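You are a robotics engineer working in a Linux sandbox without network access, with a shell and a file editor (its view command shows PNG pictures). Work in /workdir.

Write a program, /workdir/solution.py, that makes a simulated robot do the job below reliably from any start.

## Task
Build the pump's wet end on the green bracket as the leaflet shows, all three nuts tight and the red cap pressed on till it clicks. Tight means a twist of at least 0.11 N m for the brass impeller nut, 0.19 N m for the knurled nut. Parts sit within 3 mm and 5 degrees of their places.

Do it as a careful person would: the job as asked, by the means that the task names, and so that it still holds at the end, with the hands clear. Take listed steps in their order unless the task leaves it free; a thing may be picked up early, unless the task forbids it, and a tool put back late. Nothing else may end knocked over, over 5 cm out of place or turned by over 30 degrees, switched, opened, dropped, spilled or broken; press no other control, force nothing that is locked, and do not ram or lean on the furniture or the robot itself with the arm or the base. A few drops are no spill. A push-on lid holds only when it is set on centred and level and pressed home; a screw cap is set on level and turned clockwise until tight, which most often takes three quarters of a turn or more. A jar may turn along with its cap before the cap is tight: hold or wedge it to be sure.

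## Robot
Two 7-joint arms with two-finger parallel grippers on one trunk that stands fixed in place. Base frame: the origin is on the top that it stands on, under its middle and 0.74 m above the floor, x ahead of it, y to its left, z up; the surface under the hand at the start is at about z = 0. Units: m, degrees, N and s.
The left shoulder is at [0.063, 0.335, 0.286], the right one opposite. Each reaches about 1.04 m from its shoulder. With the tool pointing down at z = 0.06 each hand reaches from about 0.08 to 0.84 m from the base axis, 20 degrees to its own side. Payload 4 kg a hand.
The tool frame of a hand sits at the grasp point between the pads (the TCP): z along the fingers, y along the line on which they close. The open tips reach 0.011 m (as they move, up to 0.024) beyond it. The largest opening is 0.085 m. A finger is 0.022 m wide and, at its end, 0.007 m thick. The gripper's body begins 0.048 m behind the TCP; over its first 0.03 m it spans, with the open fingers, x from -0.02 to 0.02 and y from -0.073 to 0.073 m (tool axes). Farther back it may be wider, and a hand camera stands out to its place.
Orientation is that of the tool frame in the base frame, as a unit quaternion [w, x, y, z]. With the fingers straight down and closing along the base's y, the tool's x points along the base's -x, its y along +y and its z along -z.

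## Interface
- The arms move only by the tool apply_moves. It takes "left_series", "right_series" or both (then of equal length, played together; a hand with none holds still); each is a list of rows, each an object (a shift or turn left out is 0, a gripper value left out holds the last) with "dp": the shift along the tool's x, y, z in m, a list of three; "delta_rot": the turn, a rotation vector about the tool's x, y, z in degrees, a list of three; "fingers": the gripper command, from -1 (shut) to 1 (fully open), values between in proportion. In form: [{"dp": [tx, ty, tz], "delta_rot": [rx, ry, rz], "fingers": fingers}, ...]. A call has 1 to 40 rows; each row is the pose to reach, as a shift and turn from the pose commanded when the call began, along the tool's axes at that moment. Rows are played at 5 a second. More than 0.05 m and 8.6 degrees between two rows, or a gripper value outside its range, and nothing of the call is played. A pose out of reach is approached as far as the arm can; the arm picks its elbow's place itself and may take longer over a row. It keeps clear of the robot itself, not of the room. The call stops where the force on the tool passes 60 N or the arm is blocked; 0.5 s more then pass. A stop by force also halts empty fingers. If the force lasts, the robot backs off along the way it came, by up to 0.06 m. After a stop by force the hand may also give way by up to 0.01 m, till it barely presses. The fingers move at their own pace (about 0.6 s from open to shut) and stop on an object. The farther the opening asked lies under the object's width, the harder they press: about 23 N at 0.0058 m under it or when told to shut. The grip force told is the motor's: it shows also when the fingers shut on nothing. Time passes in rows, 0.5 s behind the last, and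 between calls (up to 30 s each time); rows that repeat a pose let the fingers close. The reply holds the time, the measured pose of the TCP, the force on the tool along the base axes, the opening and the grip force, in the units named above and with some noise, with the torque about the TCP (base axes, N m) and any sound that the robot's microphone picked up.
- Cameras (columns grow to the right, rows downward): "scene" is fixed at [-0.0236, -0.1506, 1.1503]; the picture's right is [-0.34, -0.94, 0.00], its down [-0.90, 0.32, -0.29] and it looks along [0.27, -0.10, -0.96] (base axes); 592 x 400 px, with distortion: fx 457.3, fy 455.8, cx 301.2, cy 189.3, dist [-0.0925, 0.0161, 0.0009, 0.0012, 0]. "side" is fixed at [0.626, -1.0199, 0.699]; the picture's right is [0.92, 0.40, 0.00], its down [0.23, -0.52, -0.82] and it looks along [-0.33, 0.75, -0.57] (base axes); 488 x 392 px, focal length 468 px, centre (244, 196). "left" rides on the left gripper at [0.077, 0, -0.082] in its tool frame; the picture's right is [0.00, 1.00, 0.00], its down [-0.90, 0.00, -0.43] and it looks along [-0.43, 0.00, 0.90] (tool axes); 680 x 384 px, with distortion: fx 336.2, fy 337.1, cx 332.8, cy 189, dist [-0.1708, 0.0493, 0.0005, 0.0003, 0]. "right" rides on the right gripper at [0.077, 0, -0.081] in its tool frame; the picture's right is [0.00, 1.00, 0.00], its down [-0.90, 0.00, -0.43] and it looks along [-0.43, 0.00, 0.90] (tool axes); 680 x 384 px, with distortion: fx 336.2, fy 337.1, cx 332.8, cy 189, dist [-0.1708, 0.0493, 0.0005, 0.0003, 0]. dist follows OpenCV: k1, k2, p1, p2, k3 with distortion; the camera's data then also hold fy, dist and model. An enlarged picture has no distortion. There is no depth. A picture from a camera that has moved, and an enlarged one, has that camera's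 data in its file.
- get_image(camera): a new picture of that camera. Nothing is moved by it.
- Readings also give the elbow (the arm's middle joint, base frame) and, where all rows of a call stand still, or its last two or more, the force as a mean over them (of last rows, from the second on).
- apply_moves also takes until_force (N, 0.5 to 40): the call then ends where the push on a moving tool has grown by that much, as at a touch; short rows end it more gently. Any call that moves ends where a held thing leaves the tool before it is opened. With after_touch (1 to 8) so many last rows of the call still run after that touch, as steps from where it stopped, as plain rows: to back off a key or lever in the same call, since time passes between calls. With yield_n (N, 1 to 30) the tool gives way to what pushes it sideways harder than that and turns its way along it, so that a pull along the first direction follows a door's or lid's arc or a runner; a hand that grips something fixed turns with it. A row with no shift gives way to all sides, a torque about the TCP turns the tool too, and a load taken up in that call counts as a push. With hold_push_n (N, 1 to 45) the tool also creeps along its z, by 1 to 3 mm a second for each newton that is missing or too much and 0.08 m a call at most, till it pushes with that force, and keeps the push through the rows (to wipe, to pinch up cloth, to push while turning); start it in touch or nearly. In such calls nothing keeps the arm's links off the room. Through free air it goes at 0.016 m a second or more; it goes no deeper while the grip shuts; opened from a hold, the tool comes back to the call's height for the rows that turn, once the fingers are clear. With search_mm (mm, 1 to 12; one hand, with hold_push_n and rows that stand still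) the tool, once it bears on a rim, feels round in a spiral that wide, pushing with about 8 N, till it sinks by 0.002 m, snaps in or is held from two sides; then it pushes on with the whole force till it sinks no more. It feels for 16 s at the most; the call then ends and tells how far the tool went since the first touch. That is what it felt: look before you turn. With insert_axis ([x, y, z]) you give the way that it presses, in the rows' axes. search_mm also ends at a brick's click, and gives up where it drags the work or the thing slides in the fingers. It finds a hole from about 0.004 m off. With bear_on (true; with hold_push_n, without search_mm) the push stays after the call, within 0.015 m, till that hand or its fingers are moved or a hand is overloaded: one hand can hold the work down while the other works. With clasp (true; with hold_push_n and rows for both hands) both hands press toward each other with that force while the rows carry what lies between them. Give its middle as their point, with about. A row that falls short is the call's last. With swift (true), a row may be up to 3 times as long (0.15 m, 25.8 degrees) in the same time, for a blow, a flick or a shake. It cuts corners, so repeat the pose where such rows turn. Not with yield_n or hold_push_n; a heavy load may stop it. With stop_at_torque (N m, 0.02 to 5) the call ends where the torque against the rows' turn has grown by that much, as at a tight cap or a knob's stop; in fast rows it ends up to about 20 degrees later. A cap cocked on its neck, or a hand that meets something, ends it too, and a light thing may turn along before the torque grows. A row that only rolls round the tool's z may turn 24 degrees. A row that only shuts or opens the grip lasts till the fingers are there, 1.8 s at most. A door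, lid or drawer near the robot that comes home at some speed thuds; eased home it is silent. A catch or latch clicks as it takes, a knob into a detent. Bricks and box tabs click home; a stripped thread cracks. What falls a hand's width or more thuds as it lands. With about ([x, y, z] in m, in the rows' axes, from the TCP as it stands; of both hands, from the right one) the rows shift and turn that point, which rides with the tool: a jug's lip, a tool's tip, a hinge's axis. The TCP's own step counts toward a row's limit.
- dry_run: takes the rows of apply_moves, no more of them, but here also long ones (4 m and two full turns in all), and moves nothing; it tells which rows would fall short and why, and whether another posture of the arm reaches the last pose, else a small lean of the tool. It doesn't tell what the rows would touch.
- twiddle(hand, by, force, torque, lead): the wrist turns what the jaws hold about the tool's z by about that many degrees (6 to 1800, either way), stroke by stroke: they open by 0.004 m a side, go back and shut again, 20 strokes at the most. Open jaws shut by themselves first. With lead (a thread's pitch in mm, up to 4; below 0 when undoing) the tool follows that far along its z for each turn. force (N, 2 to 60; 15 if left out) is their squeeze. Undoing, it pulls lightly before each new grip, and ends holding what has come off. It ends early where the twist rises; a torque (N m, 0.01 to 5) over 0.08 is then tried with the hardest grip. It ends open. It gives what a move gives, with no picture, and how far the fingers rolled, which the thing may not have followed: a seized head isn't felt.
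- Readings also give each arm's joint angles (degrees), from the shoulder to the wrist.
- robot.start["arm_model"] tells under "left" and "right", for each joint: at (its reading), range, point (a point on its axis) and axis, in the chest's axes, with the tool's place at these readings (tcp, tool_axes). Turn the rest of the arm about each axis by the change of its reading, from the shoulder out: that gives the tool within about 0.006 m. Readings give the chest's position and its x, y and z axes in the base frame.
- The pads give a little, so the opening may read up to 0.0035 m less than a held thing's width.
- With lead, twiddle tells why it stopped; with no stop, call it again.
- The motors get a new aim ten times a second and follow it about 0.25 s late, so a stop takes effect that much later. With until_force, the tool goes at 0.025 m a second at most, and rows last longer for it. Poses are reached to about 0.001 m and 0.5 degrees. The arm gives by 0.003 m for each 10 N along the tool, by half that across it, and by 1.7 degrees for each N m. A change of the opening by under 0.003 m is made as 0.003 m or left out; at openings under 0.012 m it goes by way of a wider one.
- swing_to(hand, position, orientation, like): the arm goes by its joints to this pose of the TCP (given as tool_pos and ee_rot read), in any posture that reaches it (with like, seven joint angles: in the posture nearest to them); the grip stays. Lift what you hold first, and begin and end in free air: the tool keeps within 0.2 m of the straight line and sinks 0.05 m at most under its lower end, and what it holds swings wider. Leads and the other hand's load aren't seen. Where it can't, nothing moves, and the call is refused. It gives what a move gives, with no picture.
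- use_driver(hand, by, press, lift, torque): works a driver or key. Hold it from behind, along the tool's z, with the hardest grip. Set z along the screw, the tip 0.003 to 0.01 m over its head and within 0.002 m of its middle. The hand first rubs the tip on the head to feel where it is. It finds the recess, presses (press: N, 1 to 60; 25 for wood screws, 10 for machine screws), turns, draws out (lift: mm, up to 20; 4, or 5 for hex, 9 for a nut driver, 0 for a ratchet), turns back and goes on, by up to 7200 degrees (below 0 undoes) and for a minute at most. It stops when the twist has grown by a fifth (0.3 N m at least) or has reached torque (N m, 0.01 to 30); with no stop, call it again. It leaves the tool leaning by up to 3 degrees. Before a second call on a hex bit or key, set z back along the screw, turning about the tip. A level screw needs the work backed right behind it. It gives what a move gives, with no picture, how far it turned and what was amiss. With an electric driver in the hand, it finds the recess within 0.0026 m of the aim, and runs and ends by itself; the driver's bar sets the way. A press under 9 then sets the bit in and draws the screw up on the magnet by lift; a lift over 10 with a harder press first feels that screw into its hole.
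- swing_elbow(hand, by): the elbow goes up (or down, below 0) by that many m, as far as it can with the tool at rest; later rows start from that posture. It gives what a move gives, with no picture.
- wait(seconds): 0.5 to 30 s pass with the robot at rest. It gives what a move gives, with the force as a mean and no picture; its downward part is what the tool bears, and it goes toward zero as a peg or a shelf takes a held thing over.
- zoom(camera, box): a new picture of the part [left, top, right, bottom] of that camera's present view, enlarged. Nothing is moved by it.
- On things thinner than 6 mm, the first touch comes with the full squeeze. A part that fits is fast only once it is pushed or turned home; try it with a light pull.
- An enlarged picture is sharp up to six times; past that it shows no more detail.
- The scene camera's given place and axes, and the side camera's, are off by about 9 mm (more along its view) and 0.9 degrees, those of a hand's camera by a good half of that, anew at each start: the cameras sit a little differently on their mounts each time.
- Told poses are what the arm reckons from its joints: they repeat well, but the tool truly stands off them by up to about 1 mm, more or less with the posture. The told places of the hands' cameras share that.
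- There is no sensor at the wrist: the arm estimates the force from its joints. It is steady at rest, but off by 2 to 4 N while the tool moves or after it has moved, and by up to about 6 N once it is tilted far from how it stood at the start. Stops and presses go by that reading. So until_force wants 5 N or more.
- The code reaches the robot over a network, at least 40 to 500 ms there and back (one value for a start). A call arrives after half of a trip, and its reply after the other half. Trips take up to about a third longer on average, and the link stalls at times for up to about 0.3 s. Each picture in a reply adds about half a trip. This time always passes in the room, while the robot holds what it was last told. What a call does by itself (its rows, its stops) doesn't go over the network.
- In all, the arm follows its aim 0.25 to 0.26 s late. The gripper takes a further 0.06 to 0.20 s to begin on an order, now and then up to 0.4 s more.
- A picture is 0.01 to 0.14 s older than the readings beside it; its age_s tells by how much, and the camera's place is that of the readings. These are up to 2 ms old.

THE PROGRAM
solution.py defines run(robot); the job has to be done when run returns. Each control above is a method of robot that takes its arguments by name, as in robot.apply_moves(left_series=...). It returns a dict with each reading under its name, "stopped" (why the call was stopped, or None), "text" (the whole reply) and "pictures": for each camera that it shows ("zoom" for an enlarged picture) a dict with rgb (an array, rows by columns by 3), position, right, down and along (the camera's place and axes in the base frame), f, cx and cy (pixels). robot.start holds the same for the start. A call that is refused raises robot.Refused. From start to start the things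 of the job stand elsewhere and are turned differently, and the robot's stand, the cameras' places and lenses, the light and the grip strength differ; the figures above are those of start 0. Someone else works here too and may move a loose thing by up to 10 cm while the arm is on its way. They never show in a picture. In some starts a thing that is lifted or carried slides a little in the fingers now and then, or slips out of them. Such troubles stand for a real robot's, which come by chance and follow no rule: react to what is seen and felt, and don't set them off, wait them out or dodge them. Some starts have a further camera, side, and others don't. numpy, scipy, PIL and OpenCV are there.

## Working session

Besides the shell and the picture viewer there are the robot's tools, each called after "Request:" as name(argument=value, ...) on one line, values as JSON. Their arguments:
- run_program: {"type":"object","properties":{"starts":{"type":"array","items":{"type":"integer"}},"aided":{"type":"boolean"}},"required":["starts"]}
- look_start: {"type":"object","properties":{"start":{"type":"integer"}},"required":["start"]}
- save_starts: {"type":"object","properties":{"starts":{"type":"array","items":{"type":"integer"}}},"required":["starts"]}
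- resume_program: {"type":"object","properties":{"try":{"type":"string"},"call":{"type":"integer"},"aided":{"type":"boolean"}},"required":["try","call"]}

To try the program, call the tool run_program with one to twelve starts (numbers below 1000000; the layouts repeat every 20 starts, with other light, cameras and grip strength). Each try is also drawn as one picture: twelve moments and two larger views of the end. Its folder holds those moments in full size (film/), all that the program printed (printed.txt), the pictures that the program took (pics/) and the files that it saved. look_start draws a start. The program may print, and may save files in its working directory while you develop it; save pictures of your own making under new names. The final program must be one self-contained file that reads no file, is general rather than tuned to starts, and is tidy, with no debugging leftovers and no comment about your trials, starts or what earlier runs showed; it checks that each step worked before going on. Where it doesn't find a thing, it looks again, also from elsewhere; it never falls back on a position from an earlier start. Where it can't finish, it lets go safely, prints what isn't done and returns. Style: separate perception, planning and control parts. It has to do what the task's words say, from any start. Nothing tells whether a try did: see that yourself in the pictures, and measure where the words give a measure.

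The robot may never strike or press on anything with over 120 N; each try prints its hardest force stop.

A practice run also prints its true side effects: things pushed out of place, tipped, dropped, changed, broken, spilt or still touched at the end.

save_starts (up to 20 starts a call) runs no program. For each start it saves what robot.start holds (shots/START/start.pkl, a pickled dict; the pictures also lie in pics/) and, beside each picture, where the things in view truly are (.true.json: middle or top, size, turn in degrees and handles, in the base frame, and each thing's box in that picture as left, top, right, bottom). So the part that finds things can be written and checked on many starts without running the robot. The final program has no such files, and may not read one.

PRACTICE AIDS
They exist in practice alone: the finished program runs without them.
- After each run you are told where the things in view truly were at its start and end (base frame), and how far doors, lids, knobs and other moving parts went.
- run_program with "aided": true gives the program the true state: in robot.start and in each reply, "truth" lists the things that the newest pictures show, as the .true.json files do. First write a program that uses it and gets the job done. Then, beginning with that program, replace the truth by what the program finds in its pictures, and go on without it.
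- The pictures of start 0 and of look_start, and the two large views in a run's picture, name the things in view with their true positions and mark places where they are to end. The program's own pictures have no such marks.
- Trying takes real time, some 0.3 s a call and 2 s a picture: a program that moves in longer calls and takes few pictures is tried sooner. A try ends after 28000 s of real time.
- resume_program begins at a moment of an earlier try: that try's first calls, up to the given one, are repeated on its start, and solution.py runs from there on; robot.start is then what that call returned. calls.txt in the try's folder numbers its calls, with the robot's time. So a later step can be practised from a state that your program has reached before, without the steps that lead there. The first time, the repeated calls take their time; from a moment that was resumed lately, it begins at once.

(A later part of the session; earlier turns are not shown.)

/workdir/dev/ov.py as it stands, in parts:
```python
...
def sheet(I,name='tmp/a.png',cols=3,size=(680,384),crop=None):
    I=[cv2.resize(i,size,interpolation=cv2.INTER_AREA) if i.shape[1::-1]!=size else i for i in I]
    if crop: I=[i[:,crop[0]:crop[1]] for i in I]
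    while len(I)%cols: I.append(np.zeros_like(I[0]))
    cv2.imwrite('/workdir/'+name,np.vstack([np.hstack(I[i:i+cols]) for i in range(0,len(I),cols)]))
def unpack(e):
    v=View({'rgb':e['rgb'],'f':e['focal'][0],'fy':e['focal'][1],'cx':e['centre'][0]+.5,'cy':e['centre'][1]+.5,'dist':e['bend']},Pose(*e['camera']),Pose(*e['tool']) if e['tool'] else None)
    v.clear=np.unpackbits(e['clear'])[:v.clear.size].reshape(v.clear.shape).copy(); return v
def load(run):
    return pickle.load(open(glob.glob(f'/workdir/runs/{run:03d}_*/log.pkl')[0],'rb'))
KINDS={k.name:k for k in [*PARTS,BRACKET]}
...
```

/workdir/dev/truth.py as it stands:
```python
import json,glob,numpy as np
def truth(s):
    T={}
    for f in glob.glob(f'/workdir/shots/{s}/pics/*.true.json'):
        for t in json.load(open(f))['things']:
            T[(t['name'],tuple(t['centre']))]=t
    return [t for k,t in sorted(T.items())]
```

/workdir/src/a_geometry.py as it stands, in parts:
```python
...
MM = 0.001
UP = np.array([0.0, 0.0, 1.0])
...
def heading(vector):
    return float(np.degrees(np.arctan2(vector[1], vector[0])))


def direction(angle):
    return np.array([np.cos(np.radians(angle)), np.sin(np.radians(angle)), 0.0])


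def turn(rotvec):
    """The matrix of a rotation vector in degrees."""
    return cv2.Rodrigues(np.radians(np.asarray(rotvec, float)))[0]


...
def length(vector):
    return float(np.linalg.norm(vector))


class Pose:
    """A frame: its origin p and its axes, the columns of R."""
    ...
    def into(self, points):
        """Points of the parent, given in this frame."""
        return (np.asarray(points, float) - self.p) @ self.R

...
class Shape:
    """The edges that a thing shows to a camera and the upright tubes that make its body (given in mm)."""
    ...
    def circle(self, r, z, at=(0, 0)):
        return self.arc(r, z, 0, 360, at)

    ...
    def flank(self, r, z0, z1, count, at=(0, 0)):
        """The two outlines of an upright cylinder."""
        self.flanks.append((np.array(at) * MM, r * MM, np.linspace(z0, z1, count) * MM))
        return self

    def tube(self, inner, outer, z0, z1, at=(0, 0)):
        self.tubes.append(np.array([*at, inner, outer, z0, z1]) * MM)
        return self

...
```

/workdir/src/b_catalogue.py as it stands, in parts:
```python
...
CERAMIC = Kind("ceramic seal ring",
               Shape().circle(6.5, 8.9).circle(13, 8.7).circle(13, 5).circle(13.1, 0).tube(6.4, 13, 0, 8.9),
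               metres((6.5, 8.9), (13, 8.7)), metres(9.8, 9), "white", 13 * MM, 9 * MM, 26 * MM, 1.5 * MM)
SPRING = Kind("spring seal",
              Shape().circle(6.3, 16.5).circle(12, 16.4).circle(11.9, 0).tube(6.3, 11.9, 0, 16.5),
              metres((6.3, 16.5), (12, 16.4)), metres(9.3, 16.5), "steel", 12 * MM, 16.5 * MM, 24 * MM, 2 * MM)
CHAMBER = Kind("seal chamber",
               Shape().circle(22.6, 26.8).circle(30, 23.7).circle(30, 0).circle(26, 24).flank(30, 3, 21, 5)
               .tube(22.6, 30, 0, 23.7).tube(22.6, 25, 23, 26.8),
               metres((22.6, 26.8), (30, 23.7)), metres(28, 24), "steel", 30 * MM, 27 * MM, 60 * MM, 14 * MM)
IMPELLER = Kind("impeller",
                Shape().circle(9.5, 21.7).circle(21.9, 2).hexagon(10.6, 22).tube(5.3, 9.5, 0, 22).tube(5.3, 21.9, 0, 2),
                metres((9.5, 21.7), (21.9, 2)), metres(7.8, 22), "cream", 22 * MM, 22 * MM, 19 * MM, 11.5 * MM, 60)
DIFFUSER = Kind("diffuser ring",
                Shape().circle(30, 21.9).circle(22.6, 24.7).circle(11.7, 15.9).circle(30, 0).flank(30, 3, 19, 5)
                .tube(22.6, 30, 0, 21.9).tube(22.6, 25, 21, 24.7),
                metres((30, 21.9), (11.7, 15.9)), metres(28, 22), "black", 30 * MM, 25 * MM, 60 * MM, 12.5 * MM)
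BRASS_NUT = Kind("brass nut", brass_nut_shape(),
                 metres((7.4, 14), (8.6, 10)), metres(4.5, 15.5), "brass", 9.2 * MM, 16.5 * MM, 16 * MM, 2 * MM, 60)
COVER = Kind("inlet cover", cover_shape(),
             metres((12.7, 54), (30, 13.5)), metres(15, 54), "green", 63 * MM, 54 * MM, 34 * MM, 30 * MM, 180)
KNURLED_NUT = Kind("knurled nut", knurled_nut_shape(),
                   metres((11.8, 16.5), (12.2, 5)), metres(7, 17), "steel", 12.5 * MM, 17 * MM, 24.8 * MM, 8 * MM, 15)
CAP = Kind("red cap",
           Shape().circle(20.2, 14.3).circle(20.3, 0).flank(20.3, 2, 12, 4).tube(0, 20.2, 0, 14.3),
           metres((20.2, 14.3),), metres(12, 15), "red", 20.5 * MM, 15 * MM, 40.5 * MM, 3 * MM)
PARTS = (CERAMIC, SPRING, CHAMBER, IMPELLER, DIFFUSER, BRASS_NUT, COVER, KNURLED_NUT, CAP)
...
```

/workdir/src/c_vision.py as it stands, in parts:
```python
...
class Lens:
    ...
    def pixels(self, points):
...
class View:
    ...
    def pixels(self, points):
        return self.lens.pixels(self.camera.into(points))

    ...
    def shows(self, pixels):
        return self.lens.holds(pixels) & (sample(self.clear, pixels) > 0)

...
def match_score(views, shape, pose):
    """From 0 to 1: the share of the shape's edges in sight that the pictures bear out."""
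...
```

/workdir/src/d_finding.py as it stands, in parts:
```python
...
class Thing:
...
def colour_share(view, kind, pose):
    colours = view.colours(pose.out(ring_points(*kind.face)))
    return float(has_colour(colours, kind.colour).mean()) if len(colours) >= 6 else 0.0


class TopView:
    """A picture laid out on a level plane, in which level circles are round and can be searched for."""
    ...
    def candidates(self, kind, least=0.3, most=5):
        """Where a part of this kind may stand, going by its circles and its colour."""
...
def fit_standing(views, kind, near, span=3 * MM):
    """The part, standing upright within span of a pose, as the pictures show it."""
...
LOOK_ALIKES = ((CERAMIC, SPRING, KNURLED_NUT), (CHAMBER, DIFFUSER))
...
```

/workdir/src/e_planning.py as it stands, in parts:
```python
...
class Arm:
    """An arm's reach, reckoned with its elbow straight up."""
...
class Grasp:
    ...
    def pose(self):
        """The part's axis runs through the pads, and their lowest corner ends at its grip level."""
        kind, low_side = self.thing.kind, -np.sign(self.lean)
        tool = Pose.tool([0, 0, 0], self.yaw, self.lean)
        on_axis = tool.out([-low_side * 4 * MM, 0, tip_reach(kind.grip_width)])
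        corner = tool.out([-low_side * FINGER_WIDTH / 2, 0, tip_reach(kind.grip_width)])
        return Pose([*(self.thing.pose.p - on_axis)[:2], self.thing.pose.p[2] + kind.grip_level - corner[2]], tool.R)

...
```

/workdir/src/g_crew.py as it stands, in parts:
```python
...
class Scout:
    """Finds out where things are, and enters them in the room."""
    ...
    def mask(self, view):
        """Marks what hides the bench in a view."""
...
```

View /workdir/tmp/a.png

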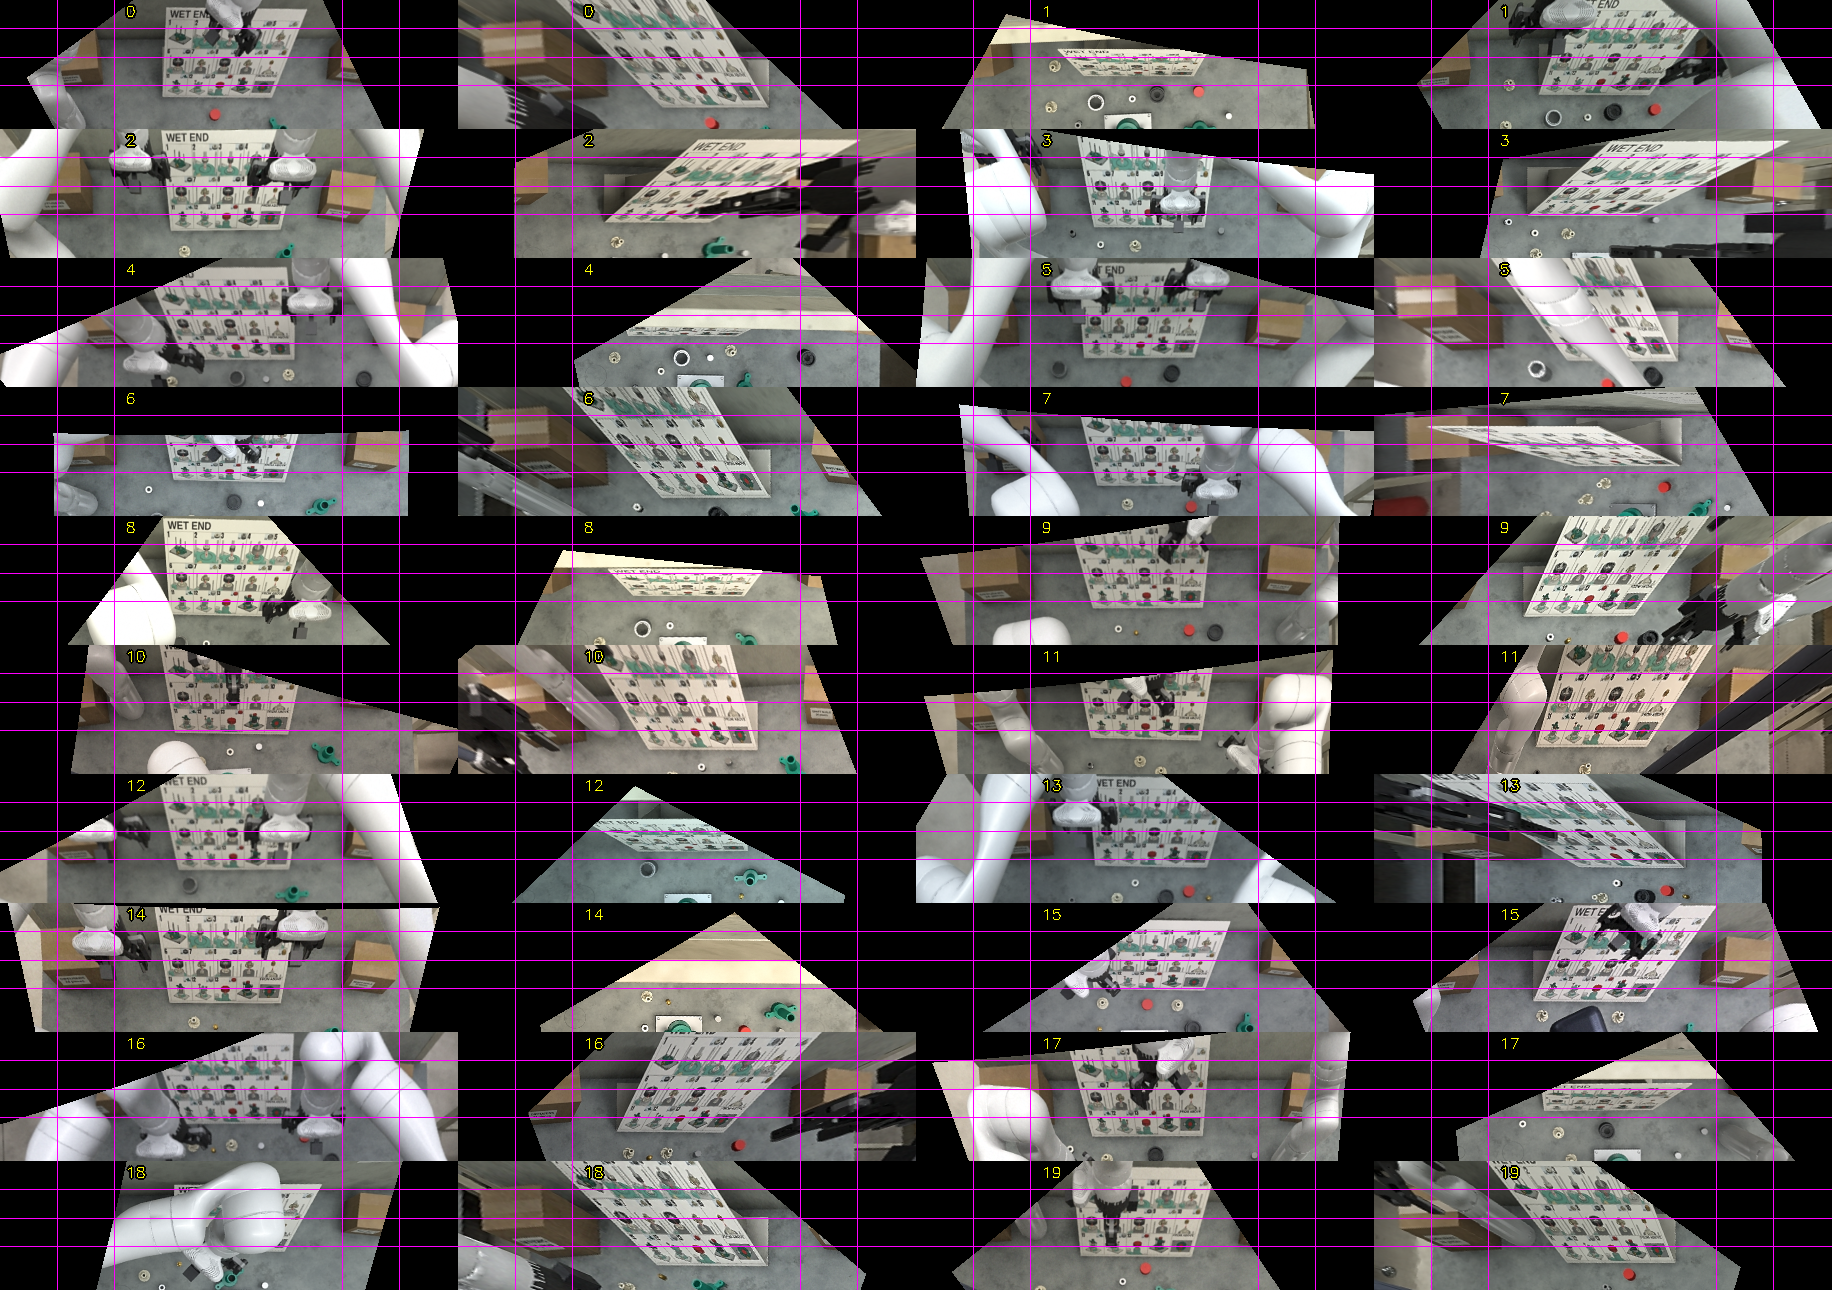

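```bash
cd /workdir && cat >> dev/ov.py <<'E'
def loadall(run):
    out=[]
    for f in sorted(glob.glob(f'/workdir/runs/{run:03d}_*/log.pkl')):
        for e in pickle.load(open(f,'rb')): e['start']=int(f.split('start')[1].split('/')[0]); out.append(e)
    return out
def crop(v,pose,kind,size=150,im=None):
    px=v.pixels(pose.out(kind.hull)); c=(px.min(0)+px.max(0))/2; h=(px.max(0)-px.min(0)).max()*.65
    M=np.array([[2*h/size,0,c[0]-h],[0,2*h/size,c[1]-h]])
    return cv2.warpAffine(v.rgb[:,:,::-1].copy() if im is None else im,M,(size,size),flags=cv2.INTER_LINEAR|cv2.WARP_INVERSE_MAP)
def tag(im,t,y=12):
    cv2.putText(im,t,(2,y),0,.4,(0,0,0),3); cv2.putText(im,t,(2,y),0,.4,(0,255,255),1); return im
E
cat > dev/r1.py <<'E'
exec(open('/workdir/dev/ov.py').read())
E=[e for e in loadall(11) if e['tag']=='true']
print(len(E))
I=[]
for k in PARTS:
    es=[e for e in E if e['kind']==k.name]; print(k.name,len(es))
    es=es[::max(1,len(es)//12)][:12]
    row=[tag(crop(unpack(e),Pose(*e['pose']),k),f"{e['start']} d={length(e['camera'][0]-e['pose'][0]):.2f}") for e in es]
    I+=row+[np.zeros((150,150,3),np.uint8)]*(12-len(row))
sheet(I,cols=12,size=(150,150))
E
python dev/r1.py
```

```text
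274
ceramic seal ring 28
spring seal 28
seal chamber 15
impeller 61
diffuser ring 35
brass nut 27
inlet cover 21
knurled nut 37
red cap 22
```

View /workdir/tmp/a.png

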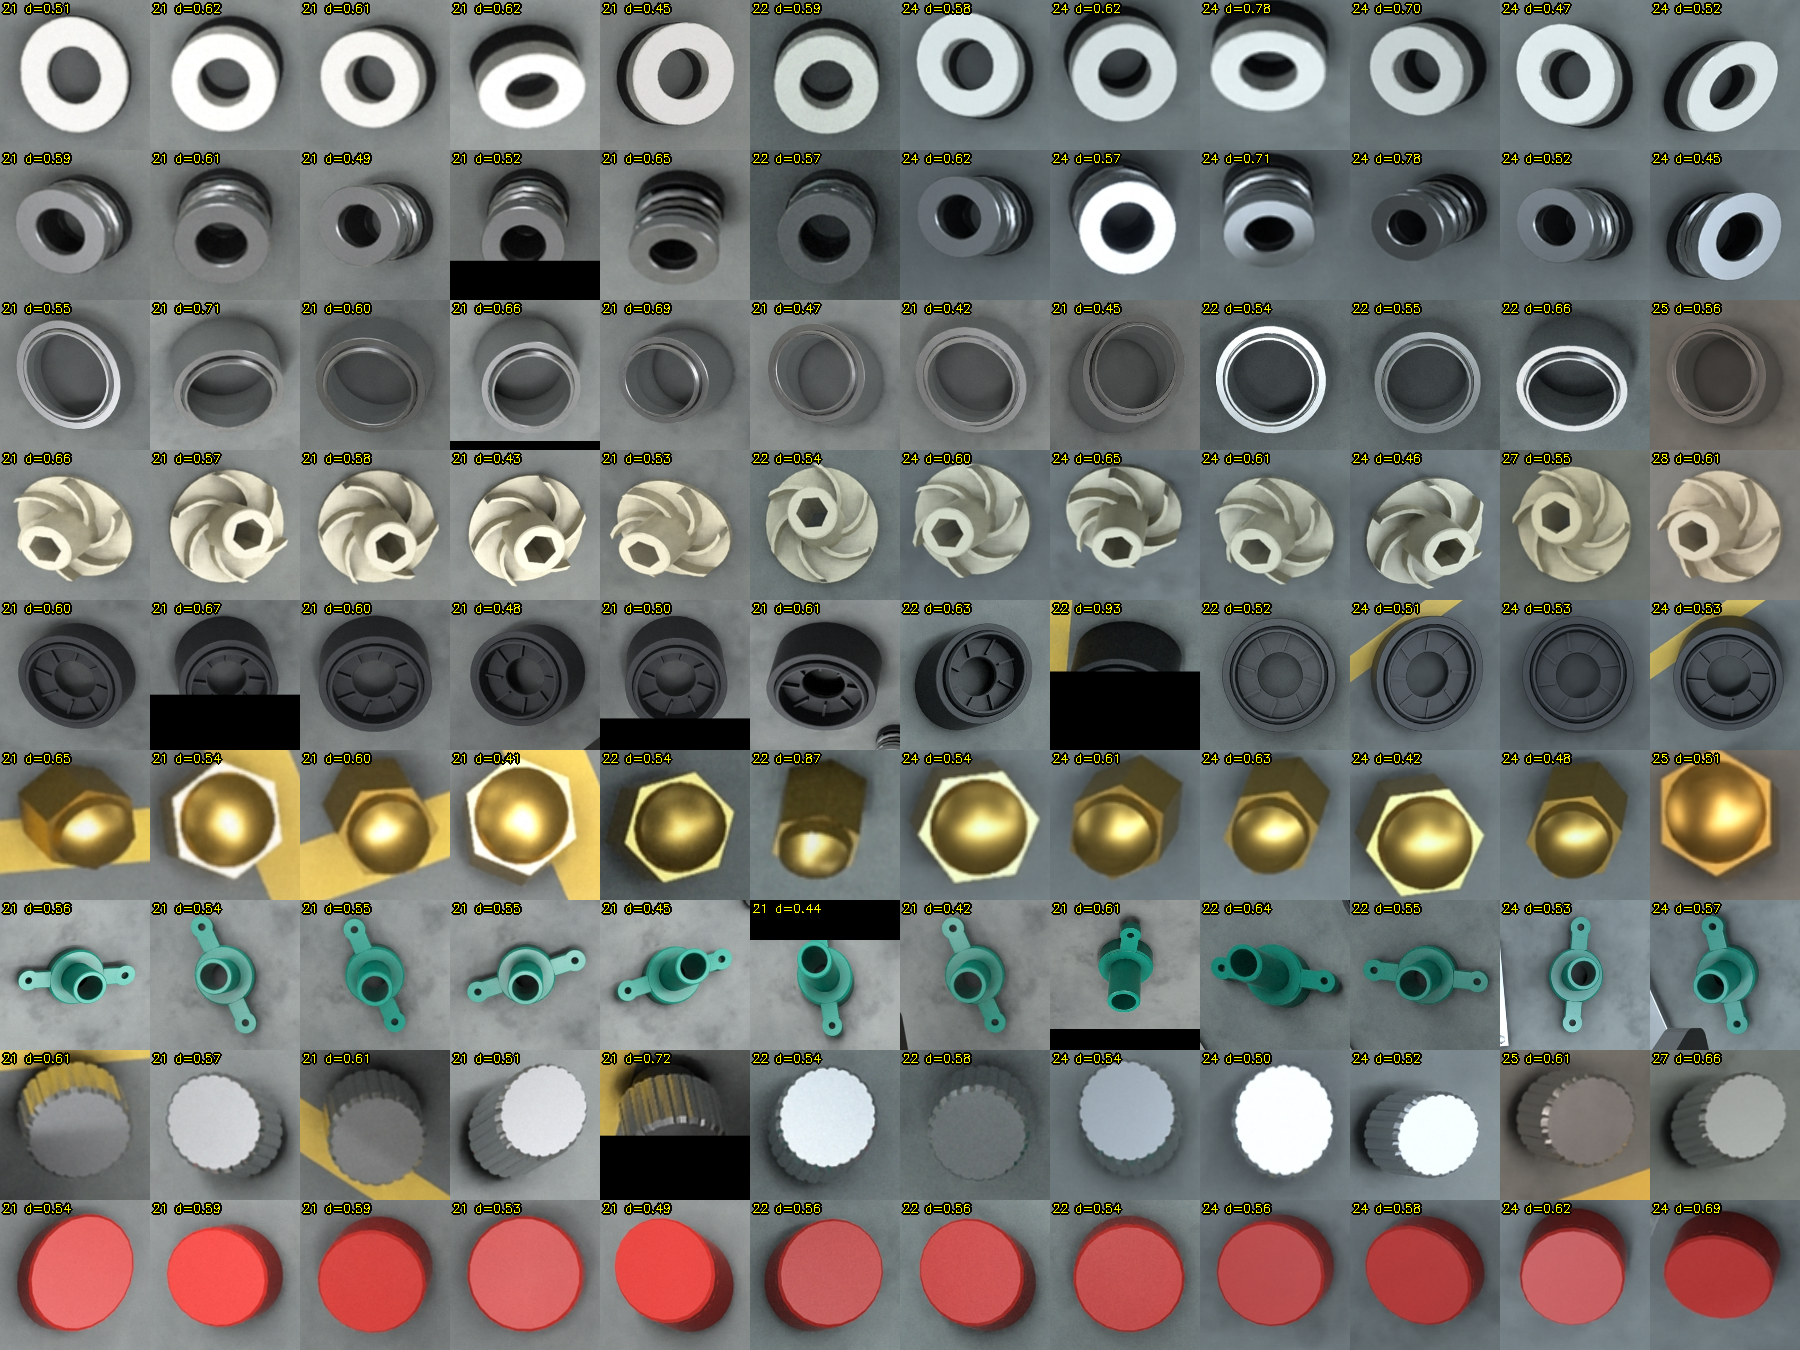

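```bash
cd /workdir && python - <<'E'
import re
s=open('src/b_catalogue.py').read()
s=s.replace("""Shape().circle(30, 21.9).circle(22.6, 24.7).circle(11.7, 15.9).circle(30, 0).flank(30, 3, 19, 5)
                .tube(22.6, 30, 0, 21.9).tube(22.6, 25, 21, 24.7),""","""Shape().circle(22.6, 24.7).circle(30, 21.9).circle(30, 0).circle(26, 22).circle(11.7, 15.9)
                .flank(30, 3, 19, 5).tube(22.6, 30, 0, 21.9).tube(22.6, 25, 21, 24.7),""")
open('src/b_catalogue.py','w').write(s)
E
cat > dev/r2.py <<'E'
exec(open('/workdir/dev/ov.py').read())
import time
E=[e for e in loadall(11) if e['tag']=='true']
R={}
t0=time.time()
BORE={DIFFUSER:Shape().circle(11.7,15.9).tube(22.6,30,0,24.7),CERAMIC:Shape().circle(6.5,8.9),SPRING:Shape().circle(6.3,16.5)}
for e in E:
    k=KINDS[e['kind']]; v=unpack(e); P=Pose(*e['pose'])
    if not v.shows(v.pixels(P.out(k.hull))).all(): continue
    fam=[f for f in LOOK_ALIKES if k in f]; fam=fam[0] if fam else (k,)
    row={}
    for o in fam:
        eye=v.camera.p; top=P.p+UP*k.face[1]; near=Pose((top+(eye-top)*(o.face[1]-k.face[1])/(eye[2]-top[2]))*[1,1,0])
        f=fit_standing([v],o,near,4*MM)
        row[o.name[:4]]=(round(f.score,2),round(colour_share(v,o,f.pose),1),round(f.pose.p[2]*1e3,1),round(match_score([v],BORE[o],f.pose),2) if o in BORE else None)
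        if o is k: err=length((f.pose.p-P.p)[:2])*1e3
    R.setdefault(k.name,[]).append((e['start'],round(length(v.camera.p-P.p),2),round(err,1),row))
print(time.time()-t0)
for k,rows in R.items():
    own=[r[3][k[:4]][0] for r in rows]; print(k,len(rows),'own',np.percentile(own,[0,10,50,100]),'err',np.percentile([r[2] for r in rows],[50,90,100]),'col min',min(r[3][k[:4]][1] for r in rows))
    if len(rows[0][3])>1:
        rows.sort(key=lambda r:r[3][k[:4]][0]-max(x[0] for n,x in r[3].items() if n!=k[:4]))
        for r in rows[:5]: print('    ',r)
E
python dev/r2.py
```

```text
12.379210472106934
brass nut 27 own [0.63 0.66 0.71 0.82] err [1.4 2.1 4.1] col min 0.8
ceramic seal ring 28 own [0.44 0.92 0.94 0.96] err [0.75 2.69 3.2 ] col min 0.4
     (24, 0.78, 1.9, {'cera': (0.44, 0.4, 0.1, 0.23), 'spri': (0.27, 1.0, 0.2, 0.12), 'knur': (0.66, 1.0, 0.2, None)})
     (27, 0.53, 0.4, {'cera': (0.95, 1.0, 0.0, 0.97), 'spri': (0.74, 1.0, 0.0, 0.97), 'knur': (0.61, 1.0, 0.1, None)})
     (21, 0.79, 0.5, {'cera': (0.9, 1.0, -0.1, 0.97), 'spri': (0.68, 1.0, 0.1, 0.97), 'knur': (0.68, 1.0, 0.2, None)})
     (24, 0.62, 3.1, {'cera': (0.93, 1.0, -0.4, 0.98), 'spri': (0.67, 1.0, 0.2, 0.97), 'knur': (0.7, 1.0, 0.1, None)})
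     (22, 0.63, 0.7, {'cera': (0.93, 1.0, -0.3, 0.97), 'spri': (0.66, 1.0, 0.2, 0.97), 'knur': (0.69, 1.0, 0.2, None)})
diffuser ring 30 own [0.63 0.74 0.78 0.85] err [1.5  2.24 6.2 ] col min 0.9
     (27, 0.5, 1.6, {'seal': (0.79, 1.0, -0.0, None), 'diff': (0.74, 1.0, 0.7, 0.64)})
     (24, 0.43, 1.8, {'seal': (0.81, 1.0, -2.0, None), 'diff': (0.78, 1.0, -0.6, 0.6)})
     (22, 0.54, 1.0, {'seal': (0.82, 1.0, -1.4, None), 'diff': (0.79, 1.0, -0.1, 0.64)})
     (24, 0.53, 2.0, {'seal': (0.82, 1.0, -1.8, None), 'diff': (0.79, 1.0, -0.5, 0.61)})
     (24, 0.51, 1.3, {'seal': (0.81, 1.0, -1.6, None), 'diff': (0.79, 1.0, -0.1, 0.69)})
impeller 61 own [0.79 0.82 0.85 0.89] err [1.1 2.5 5.4] col min 1.0
inlet cover 21 own [0.77 0.79 0.82 0.87] err [1.  1.7 2.6] col min 1.0
knurled nut 35 own [0.3  0.43 0.59 0.77] err [0.9 2.3 2.8] col min 1.0
     (24, 0.64, 2.2, {'cera': (0.12, 0.0, -0.0, 0.0), 'spri': (0.2, 1.0, 0.0, 0.0), 'knur': (0.3, 1.0, 0.0, None)})
     (22, 0.58, 1.2, {'cera': (0.14, 0.0, -0.0, 0.0), 'spri': (0.21, 1.0, 0.0, 0.0), 'knur': (0.35, 1.0, -0.1, None)})
     (24, 0.54, 2.1, {'cera': (0.2, 1.0, -0.0, 0.0), 'spri': (0.28, 1.0, -0.1, 0.0), 'knur': (0.43, 1.0, -0.1, None)})
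     (21, 0.63, 0.8, {'cera': (0.28, 0.2, -0.1, 0.06), 'spri': (0.29, 1.0, 0.0, 0.0), 'knur': (0.44, 1.0, -0.3, None)})
     (25, 0.61, 1.9, {'cera': (0.23, 0.0, -0.1, 0.03), 'spri': (0.22, 1.0, 0.0, 0.0), 'knur': (0.39, 1.0, -0.1, None)})
red cap 22 own [0.77 0.8  0.81 0.87] err [1.25 3.61 5.3 ] col min 1.0
spring seal 27 own [0.65 0.72 0.85 0.95] err [1.1  3.18 4.9 ] col min 1.0
     (27, 0.53, 0.7, {'cera': (0.55, 1.0, 0.1, 0.98), 'spri': (0.92, 1.0, -0.3, 0.98), 'knur': (0.86, 1.0, -0.0, None)})
     (22, 0.53, 1.4, {'cera': (0.59, 1.0, -0.1, 0.65), 'spri': (0.92, 1.0, -0.2, 0.97), 'knur': (0.84, 1.0, 0.0, None)})
     (28, 0.52, 1.1, {'cera': (0.62, 1.0, -0.1, 0.69), 'spri': (0.92, 1.0, -0.2, 0.97), 'knur': (0.84, 1.0, 0.1, None)})
     (25, 0.53, 1.3, {'cera': (0.66, 1.0, -0.2, 0.84), 'spri': (0.93, 1.0, -0.4, 0.97), 'knur': (0.83, 1.0, 0.1, None)})
     (28, 0.54, 0.6, {'cera': (0.61, 1.0, -0.1, 0.81), 'spri': (0.91, 1.0, -0.3, 0.98), 'knur': (0.78, 1.0, 0.0, None)})
seal chamber 15 own [0.5  0.53 0.67 0.85] err [0.9  1.18 1.3 ] col min 1.0
     (21, 0.6, 0.8, {'seal': (0.5, 1.0, -0.1, None), 'diff': (0.42, 1.0, 0.5, 0.02)})
     (27, 0.67, 0.7, {'seal': (0.51, 1.0, -0.1, None), 'diff': (0.42, 1.0, 0.3, 0.03)})
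     (21, 0.69, 0.5, {'seal': (0.6, 1.0, -0.0, None), 'diff': (0.5, 1.0, 0.5, 0.07)})
     (25, 0.56, 1.0, {'seal': (0.62, 1.0, -0.2, None), 'diff': (0.52, 1.0, 0.7, 0.0)})
     (21, 0.47, 0.8, {'seal': (0.55, 1.0, -0.2, None), 'diff': (0.45, 1.0, 0.7, 0.0)})
```

```bash
cd /workdir && cat > dev/e1.py <<'E'
exec(open('/workdir/dev/ov.py').read())
import re
def fk(model,q,chest):
    P=Pose(); pts=[]
    for at,pt,ax,a in zip(model['at'],model['point'],model['axis'],q):
        pts.append(P.out(pt)); R=turn(np.array(ax)*(a-at)); P=P@Pose(pt-R@np.array(pt),R)
    return np.array(pts)+chest,P.out(model['tcp'])+chest
st=pickle.load(open('/workdir/shots/%s/start.pkl'%sys.argv[2],'rb')); ch=np.array(st['chest position'])
last={}
for l in open(glob.glob(f'/workdir/runs/{sys.argv[1]}/printed.txt')[0]):
    m=re.search(r'#(\d+) t=\S+ (\w+) (\w) n=(\d+).* p=(\[.*?\]) yaw=(\S+).* q=(\[.*?\])',l)
    if not m: continue
    side='left' if m[3]=='l' else 'right'; q=eval(m[7]); pts,tcp=fk(st['arm_model'][side],q,ch)
    s=Arm(st,side).shoulder; w=pts[5]-s; n=direction(heading(w)+90); lat=(pts[3]-s)@n
    rel=(float(m[6])-heading(tcp-s))%360
    if abs(lat-last.get(side,9))>.02 or m[2]=='swing': print(m[1],m[2],m[3],'r',round(length(w[:2]),2),'z',round(tcp[2],2),'az',round(heading(w)),'rel yaw',round(rel),'lateral',round(lat,2),'ez',round(pts[3][2],2),q)
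    last[side]=lat
E
python dev/e1.py 010_start3 3 | head -70
```

```text
1 apply l r 0.35 z 0.5 az 20 rel yaw 340 lateral -0.01 ez 0.7 [-3, 8, 22, 62, -3, 110, -156]
2 swing l r 0.36 z 0.5 az 100 rel yaw 181 lateral 0.0 ez 0.7 [-96, 9, 5, 61, -1, 110, 1]
3 apply r r 0.36 z 0.5 az 52 rel yaw 308 lateral -0.01 ez 0.7 [50, 9, -2, 61, 0, 110, 128]
4 swing r r 0.35 z 0.5 az -100 rel yaw 180 lateral -0.0 ez 0.7 [-97, 8, 4, 62, -1, 110, 1]
11 swing l r 0.36 z 0.5 az -42 rel yaw 180 lateral 0.01 ez 0.7 [41, 9, -1, 61, 0, 110, 0]
16 apply l r 0.4 z 0.25 az -27 rel yaw 236 lateral -0.03 ez 0.69 [42, 17, 20, 100, -13, 72, -41]
18 apply l r 0.58 z 0.22 az -42 rel yaw 180 lateral -0.0 ez 0.6 [44, 42, 4, 66, -2, 98, 2]
40 apply l r 0.18 z 0.42 az -45 rel yaw 180 lateral 0.08 ez 0.68 [76, -20, 18, 103, 11, 78, -14]
55 apply l r 0.28 z 0.42 az 15 rel yaw 110 lateral 0.17 ez 0.67 [81, -25, 61, 91, 22, 101, 37]
65 apply l r 0.36 z 0.5 az 15 rel yaw 110 lateral 0.13 ez 0.67 [112, -24, 89, 62, 27, 116, 44]
66 swing l r 0.36 z 0.5 az -55 rel yaw 180 lateral 0.0 ez 0.7 [56, 9, 2, 61, 0, 110, 0]
76 apply l r 0.46 z 0.42 az 30 rel yaw 239 lateral -0.07 ez 0.67 [-3, 23, 46, 65, -2, 88, -54]
85 apply l r 0.56 z 0.41 az -69 rel yaw 250 lateral -0.02 ez 0.62 [76, 38, 21, 36, 4, 102, -69]
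97 apply l r 0.45 z 0.42 az -78 rel yaw 115 lateral 0.03 ez 0.68 [67, 20, -17, 65, -11, 90, 70]
113 apply l r 0.39 z 0.42 az 27 rel yaw 162 lateral -0.03 ez 0.7 [0, 11, 35, 78, -15, 78, 29]
114 apply l r 0.38 z 0.42 az 59 rel yaw 180 lateral -0.06 ez 0.7 [-18, 12, 54, 79, -13, 76, 12]
124 apply l r 0.26 z 0.42 az -20 rel yaw 249 lateral 0.02 ez 0.7 [34, -8, 12, 95, 20, 93, -92]
148 apply l r 0.23 z 0.3 az -22 rel yaw 206 lateral -0.0 ez 0.7 [15, -9, -6, 119, 12, 56, -42]
156 apply l r 0.25 z 0.3 az 7 rel yaw 115 lateral 0.07 ez 0.7 [52, -12, 49, 117, -9, 66, 78]
164 apply l r 0.56 z 0.3 az -51 rel yaw 110 lateral -0.07 ez 0.62 [69, 38, 38, 62, -40, 88, 95]
171 apply l r 0.32 z 0.3 az 45 rel yaw 168 lateral -0.15 ez 0.68 [30, 21, 99, 109, -36, 64, 51]
172 apply l r 0.29 z 0.3 az 59 rel yaw 180 lateral -0.17 ez 0.67 [24, 24, 112, 113, -34, 63, 40]
181 apply l r 0.36 z 0.5 az 60 rel yaw 181 lateral -0.12 ez 0.68 [-5, 21, 92, 63, -24, 116, 26]
182 swing l r 0.36 z 0.5 az 101 rel yaw 180 lateral 0.0 ez 0.7 [-98, 9, 4, 61, -1, 110, 1]
183 swing r r 0.36 z 0.5 az 55 rel yaw 180 lateral -0.01 ez 0.7 [53, 9, -2, 61, 0, 110, 0]
186 apply r r 0.55 z 0.25 az 48 rel yaw 121 lateral 0.01 ez 0.63 [53, 36, 9, 68, -13, 83, -49]
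188 apply r r 0.56 z 0.25 az 68 rel yaw 240 lateral -0.04 ez 0.62 [60, 38, -16, 66, 17, 84, 47]
190 apply r r 0.65 z 0.24 az 59 rel yaw 180 lateral -0.01 ez 0.53 [58, 54, -4, 34, 3, 106, -1]
199 apply r r 0.21 z 0.3 az 10 rel yaw 215 lateral -0.16 ez 0.67 [80, -24, 47, 122, 11, 58, 22]
207 apply r r 0.36 z 0.5 az 45 rel yaw 250 lateral -0.1 ez 0.69 [171, -19, 98, 63, 21, 113, 51]
208 swing r r 0.36 z 0.49 az -100 rel yaw 180 lateral 0.0 ez 0.7 [-95, 9, 7, 62, -1, 110, 1]
209 swing l r 0.36 z 0.5 az 61 rel yaw 249 lateral 0.01 ez 0.7 [-61, 9, 0, 61, 0, 110, -70]
219 apply l r 0.4 z 0.08 az 1 rel yaw 224 lateral 0.09 ez 0.64 [-21, 34, -28, 113, 26, 38, -69]
228 apply l r 0.18 z 0.42 az -15 rel yaw 179 lateral -0.09 ez 0.68 [-24, -20, -22, 102, -12, 79, 17]
240 apply l r 0.45 z 0.08 az -11 rel yaw 26 lateral 0.09 ez 0.61 [-8, 39, -28, 104, 25, 44, 132]
249 apply l r 0.35 z 0.17 az -42 rel yaw 141 lateral 0.03 ez 0.69 [30, 16, -14, 116, 5, 48, 34]
262 apply l r 0.45 z 0.08 az 14 rel yaw 240 lateral -0.08 ez 0.62 [4, 38, 28, 104, -25, 44, -37]
270 apply l r 0.35 z 0.17 az -42 rel yaw 142 lateral 0.03 ez 0.69 [30, 16, -14, 116, 5, 48, 33]
280 swing l r 0.36 z 0.5 az 100 rel yaw 180 lateral 0.0 ez 0.7 [-98, 9, 3, 61, 0, 110, 1]
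281 swing r r 0.36 z 0.5 az 56 rel yaw 120 lateral -0.01 ez 0.7 [51, 9, -6, 61, 1, 110, -60]
292 apply r r 0.51 z 0.18 az 59 rel yaw 201 lateral -0.06 ez 0.63 [46, 35, -21, 85, 13, 63, 10]
325 apply r r 0.29 z 0.09 az 32 rel yaw 118 lateral -0.0 ez 0.68 [33, 21, 2, 132, -2, 26, -59]
354 apply r r 0.56 z 0.42 az 50 rel yaw 251 lateral -0.06 ez 0.61 [40, 41, -35, 34, 6, 102, 65]
367 swing r r 0.36 z 0.5 az -100 rel yaw 180 lateral -0.0 ez 0.7 [-96, 9, 6, 61, -1, 110, 1]
368 swing l r 0.36 z 0.5 az 30 rel yaw 110 lateral 0.01 ez 0.7 [-31, 9, -1, 61, 0, 110, 70]
379 apply l r 0.39 z 0.42 az -60 rel yaw 180 lateral 0.05 ez 0.7 [31, 13, -38, 77, 10, 75, -8]
388 apply l r 0.48 z 0.42 az 60 rel yaw 180 lateral -0.01 ez 0.67 [-54, 24, 11, 55, -4, 101, 4]
397 apply l r 0.55 z 0.42 az -69 rel yaw 250 lateral 0.01 ez 0.62 [67, 37, -6, 36, 22, 103, -76]
406 apply l r 0.45 z 0.43 az -78 rel yaw 116 lateral 0.1 ez 0.67 [48, 26, -54, 64, 6, 89, 57]
423 apply l r 0.36 z 0.5 az -55 rel yaw 109 lateral 0.05 ez 0.7 [23, 12, -44, 60, 9, 111, 62]
424 swing l r 0.36 z 0.5 az 61 rel yaw 249 lateral 0.0 ez 0.7 [-58, 9, 4, 61, -1, 110, -69]
431 apply l r 0.39 z 0.41 az -14 rel yaw 180 lateral 0.06 ez 0.7 [-18, 14, -43, 77, 12, 76, -10]
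441 apply l r 0.57 z 0.08 az -64 rel yaw 184 lateral 0.12 ez 0.54 [44, 54, -40, 77, 36, 63, -29]
451 apply l r 0.36 z 0.5 az -55 rel yaw 183 lateral 0.06 ez 0.7 [19, 14, -52, 60, 12, 111, -15]
452 swing l r 0.36 z 0.5 az 100 rel yaw 180 lateral 0.0 ez 0.7 [-98, 9, 3, 61, 0, 110, 0]
453 swing r r 0.36 z 0.5 az 55 rel yaw 53 lateral -0.01 ez 0.7 [53, 9, -2, 61, 0, 110, -127]
455 apply r r 0.57 z 0.09 az 82 rel yaw 53 lateral -0.03 ez 0.57 [77, 48, -9, 76, 7, 57, -132]
475 apply r r 0.56 z 0.42 az 51 rel yaw 250 lateral -0.06 ez 0.61 [40, 41, -38, 34, 8, 103, 64]
489 swing r r 0.36 z 0.5 az -100 rel yaw 179 lateral -0.0 ez 0.7 [-98, 9, 3, 61, -1, 110, 1]
490 swing l r 0.36 z 0.5 az 30 rel yaw 110 lateral 0.01 ez 0.7 [-33, 9, -4, 61, 1, 110, 69]
502 apply l r 0.38 z 0.42 az -60 rel yaw 181 lateral 0.05 ez 0.7 [30, 13, -40, 77, 11, 75, -8]
513 apply l r 0.48 z 0.42 az 60 rel yaw 179 lateral -0.01 ez 0.67 [-54, 24, 12, 56, -5, 101, 4]
524 apply l r 0.56 z 0.42 az -70 rel yaw 250 lateral 0.02 ez 0.62 [67, 38, -8, 35, 24, 104, -77]
534 apply l r 0.45 z 0.42 az -78 rel yaw 115 lateral 0.1 ez 0.66 [48, 27, -54, 64, 7, 89, 57]
551 apply l r 0.35 z 0.5 az -55 rel yaw 110 lateral 0.05 ez 0.7 [23, 12, -45, 60, 9, 111, 61]
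552 swing l r 0.36 z 0.5 az 61 rel yaw 250 lateral 0.0 ez 0.7 [-57, 9, 5, 61, -1, 110, -69]
559 apply l r 0.38 z 0.42 az -15 rel yaw 180 lateral 0.05 ez 0.7 [-17, 13, -42, 77, 12, 75, -10]
569 apply l r 0.57 z 0.08 az -64 rel yaw 184 lateral 0.12 ez 0.54 [44, 54, -40, 77, 36, 62, -29]
577 apply l r 0.36 z 0.5 az -55 rel yaw 183 lateral 0.06 ez 0.7 [19, 14, -52, 60, 12, 111, -15]
578 swing l r 0.36 z 0.5 az 100 rel yaw 179 lateral 0.0 ez 0.7 [-97, 9, 4, 61, 0, 110, 1]
```

```bash
cd /workdir && cat > dev/r3.py <<'E'
exec(open('/workdir/dev/ov.py').read())
sys.path.insert(0,'/workdir/dev')
from truth import truth
import time
NAMES = {'brass impeller nut': BRASS_NUT, 'ceramic seal ring': CERAMIC, 'diffuser ring': DIFFUSER, 'impeller': IMPELLER, 'inlet cover': COVER, 'knurled nut': KNURLED_NUT, 'red dust cap': CAP, 'spring seal': SPRING, 'steel seal chamber': CHAMBER}
E=[e for e in loadall(11) if e['tag']=='scan']
print(len(E)); E=E[::2]
own={k:[] for k in PARTS}; false={k:[] for k in PARTS}; t0=time.time(); I=[]; MI=[]
TT={}
for e in E:
    v=unpack(e); T=TT.setdefault(e['start'],[Thing(NAMES[t['name']],Pose([*t['centre'][:2],0])) for t in truth(e['start']%20) if t['name'] in NAMES])
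    L=Pose(*e['leaflet']); B=Pose(*e['bracket'])
    class C: pass
    c=C(); c.room=C(); c.room.leaflet=L; c.room.bracket=B; c.room.built=[]
    Scout.mask(c,v)
    top=TopView(v); G=[g for k in PARTS for g in top.candidates(k,.2)]
    for t in T:
        if v.shows(v.pixels(t.pose.out(t.kind.hull))).all() and length((t.pose.p-v.camera.p)[:2])<v.camera.p[2]:
            s=max([g.score for g in G if length(g.pose.p-t.pose.p)<.012 and (g.kind is t.kind or any(g.kind in f and t.kind in f for f in LOOK_ALIKES))],default=0)
            own[t.kind].append(round(s,2))
            if s<.35: MI.append(tag(crop(v,t.pose,t.kind,100),f'{s:.2f}'))
    for g in G:
        if all(length(g.pose.p-t.pose.p)>t.kind.radius+.005 for t in T):
            x,y,_=L.into(g.pose.p)
            if abs(x)<.66 and -.7<y<.08:
                false[g.kind].append(g.score)
                if g.score>.36: I.append(tag(crop(v,g.pose,g.kind,100),f'{g.kind.name[:4]} {g.score:.2f}'))
print((time.time()-t0)/len(E))
for k in PARTS: print(k.name,len(own[k]),sorted(own[k])[:8],'| false',[int((np.array(false[k])>x).sum()) for x in (.25,.3,.35,.4,.5)])
sheet(MI[:16]+I[:80],cols=16,size=(100,100))
E
python dev/r3.py
```

```text
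172
0.5673398722049802
ceramic seal ring 23 [0.98, 0.98, 0.98, 0.98, 0.98, 0.98, 0.98, 0.98] | false [13, 1, 0, 0, 0]
spring seal 23 [0.59, 0.62, 0.62, 0.65, 0.76, 0.8, 0.81, 0.82] | false [27, 13, 9, 5, 4]
seal chamber 12 [0.65, 0.69, 0.73, 0.74, 0.78, 0.86, 0.92, 0.93] | false [6, 0, 0, 0, 0]
impeller 48 [0.68, 0.69, 0.7, 0.71, 0.72, 0.72, 0.72, 0.73] | false [5, 3, 1, 0, 0]
diffuser ring 16 [0.63, 0.65, 0.67, 0.76, 0.76, 0.77, 0.78, 0.78] | false [2, 1, 0, 0, 0]
brass nut 20 [0.56, 0.6, 0.62, 0.65, 0.65, 0.66, 0.66, 0.68] | false [35, 14, 6, 3, 0]
inlet cover 13 [0.75, 0.75, 0.78, 0.8, 0.82, 0.82, 0.82, 0.83] | false [0, 0, 0, 0, 0]
knurled nut 23 [0.34, 0.35, 0.4, 0.46, 0.52, 0.55, 0.56, 0.59] | false [19, 6, 2, 0, 0]
red cap 19 [0.88, 0.92, 0.92, 0.92, 0.92, 0.93, 0.93, 0.94] | false [0, 0, 0, 0, 0]
```

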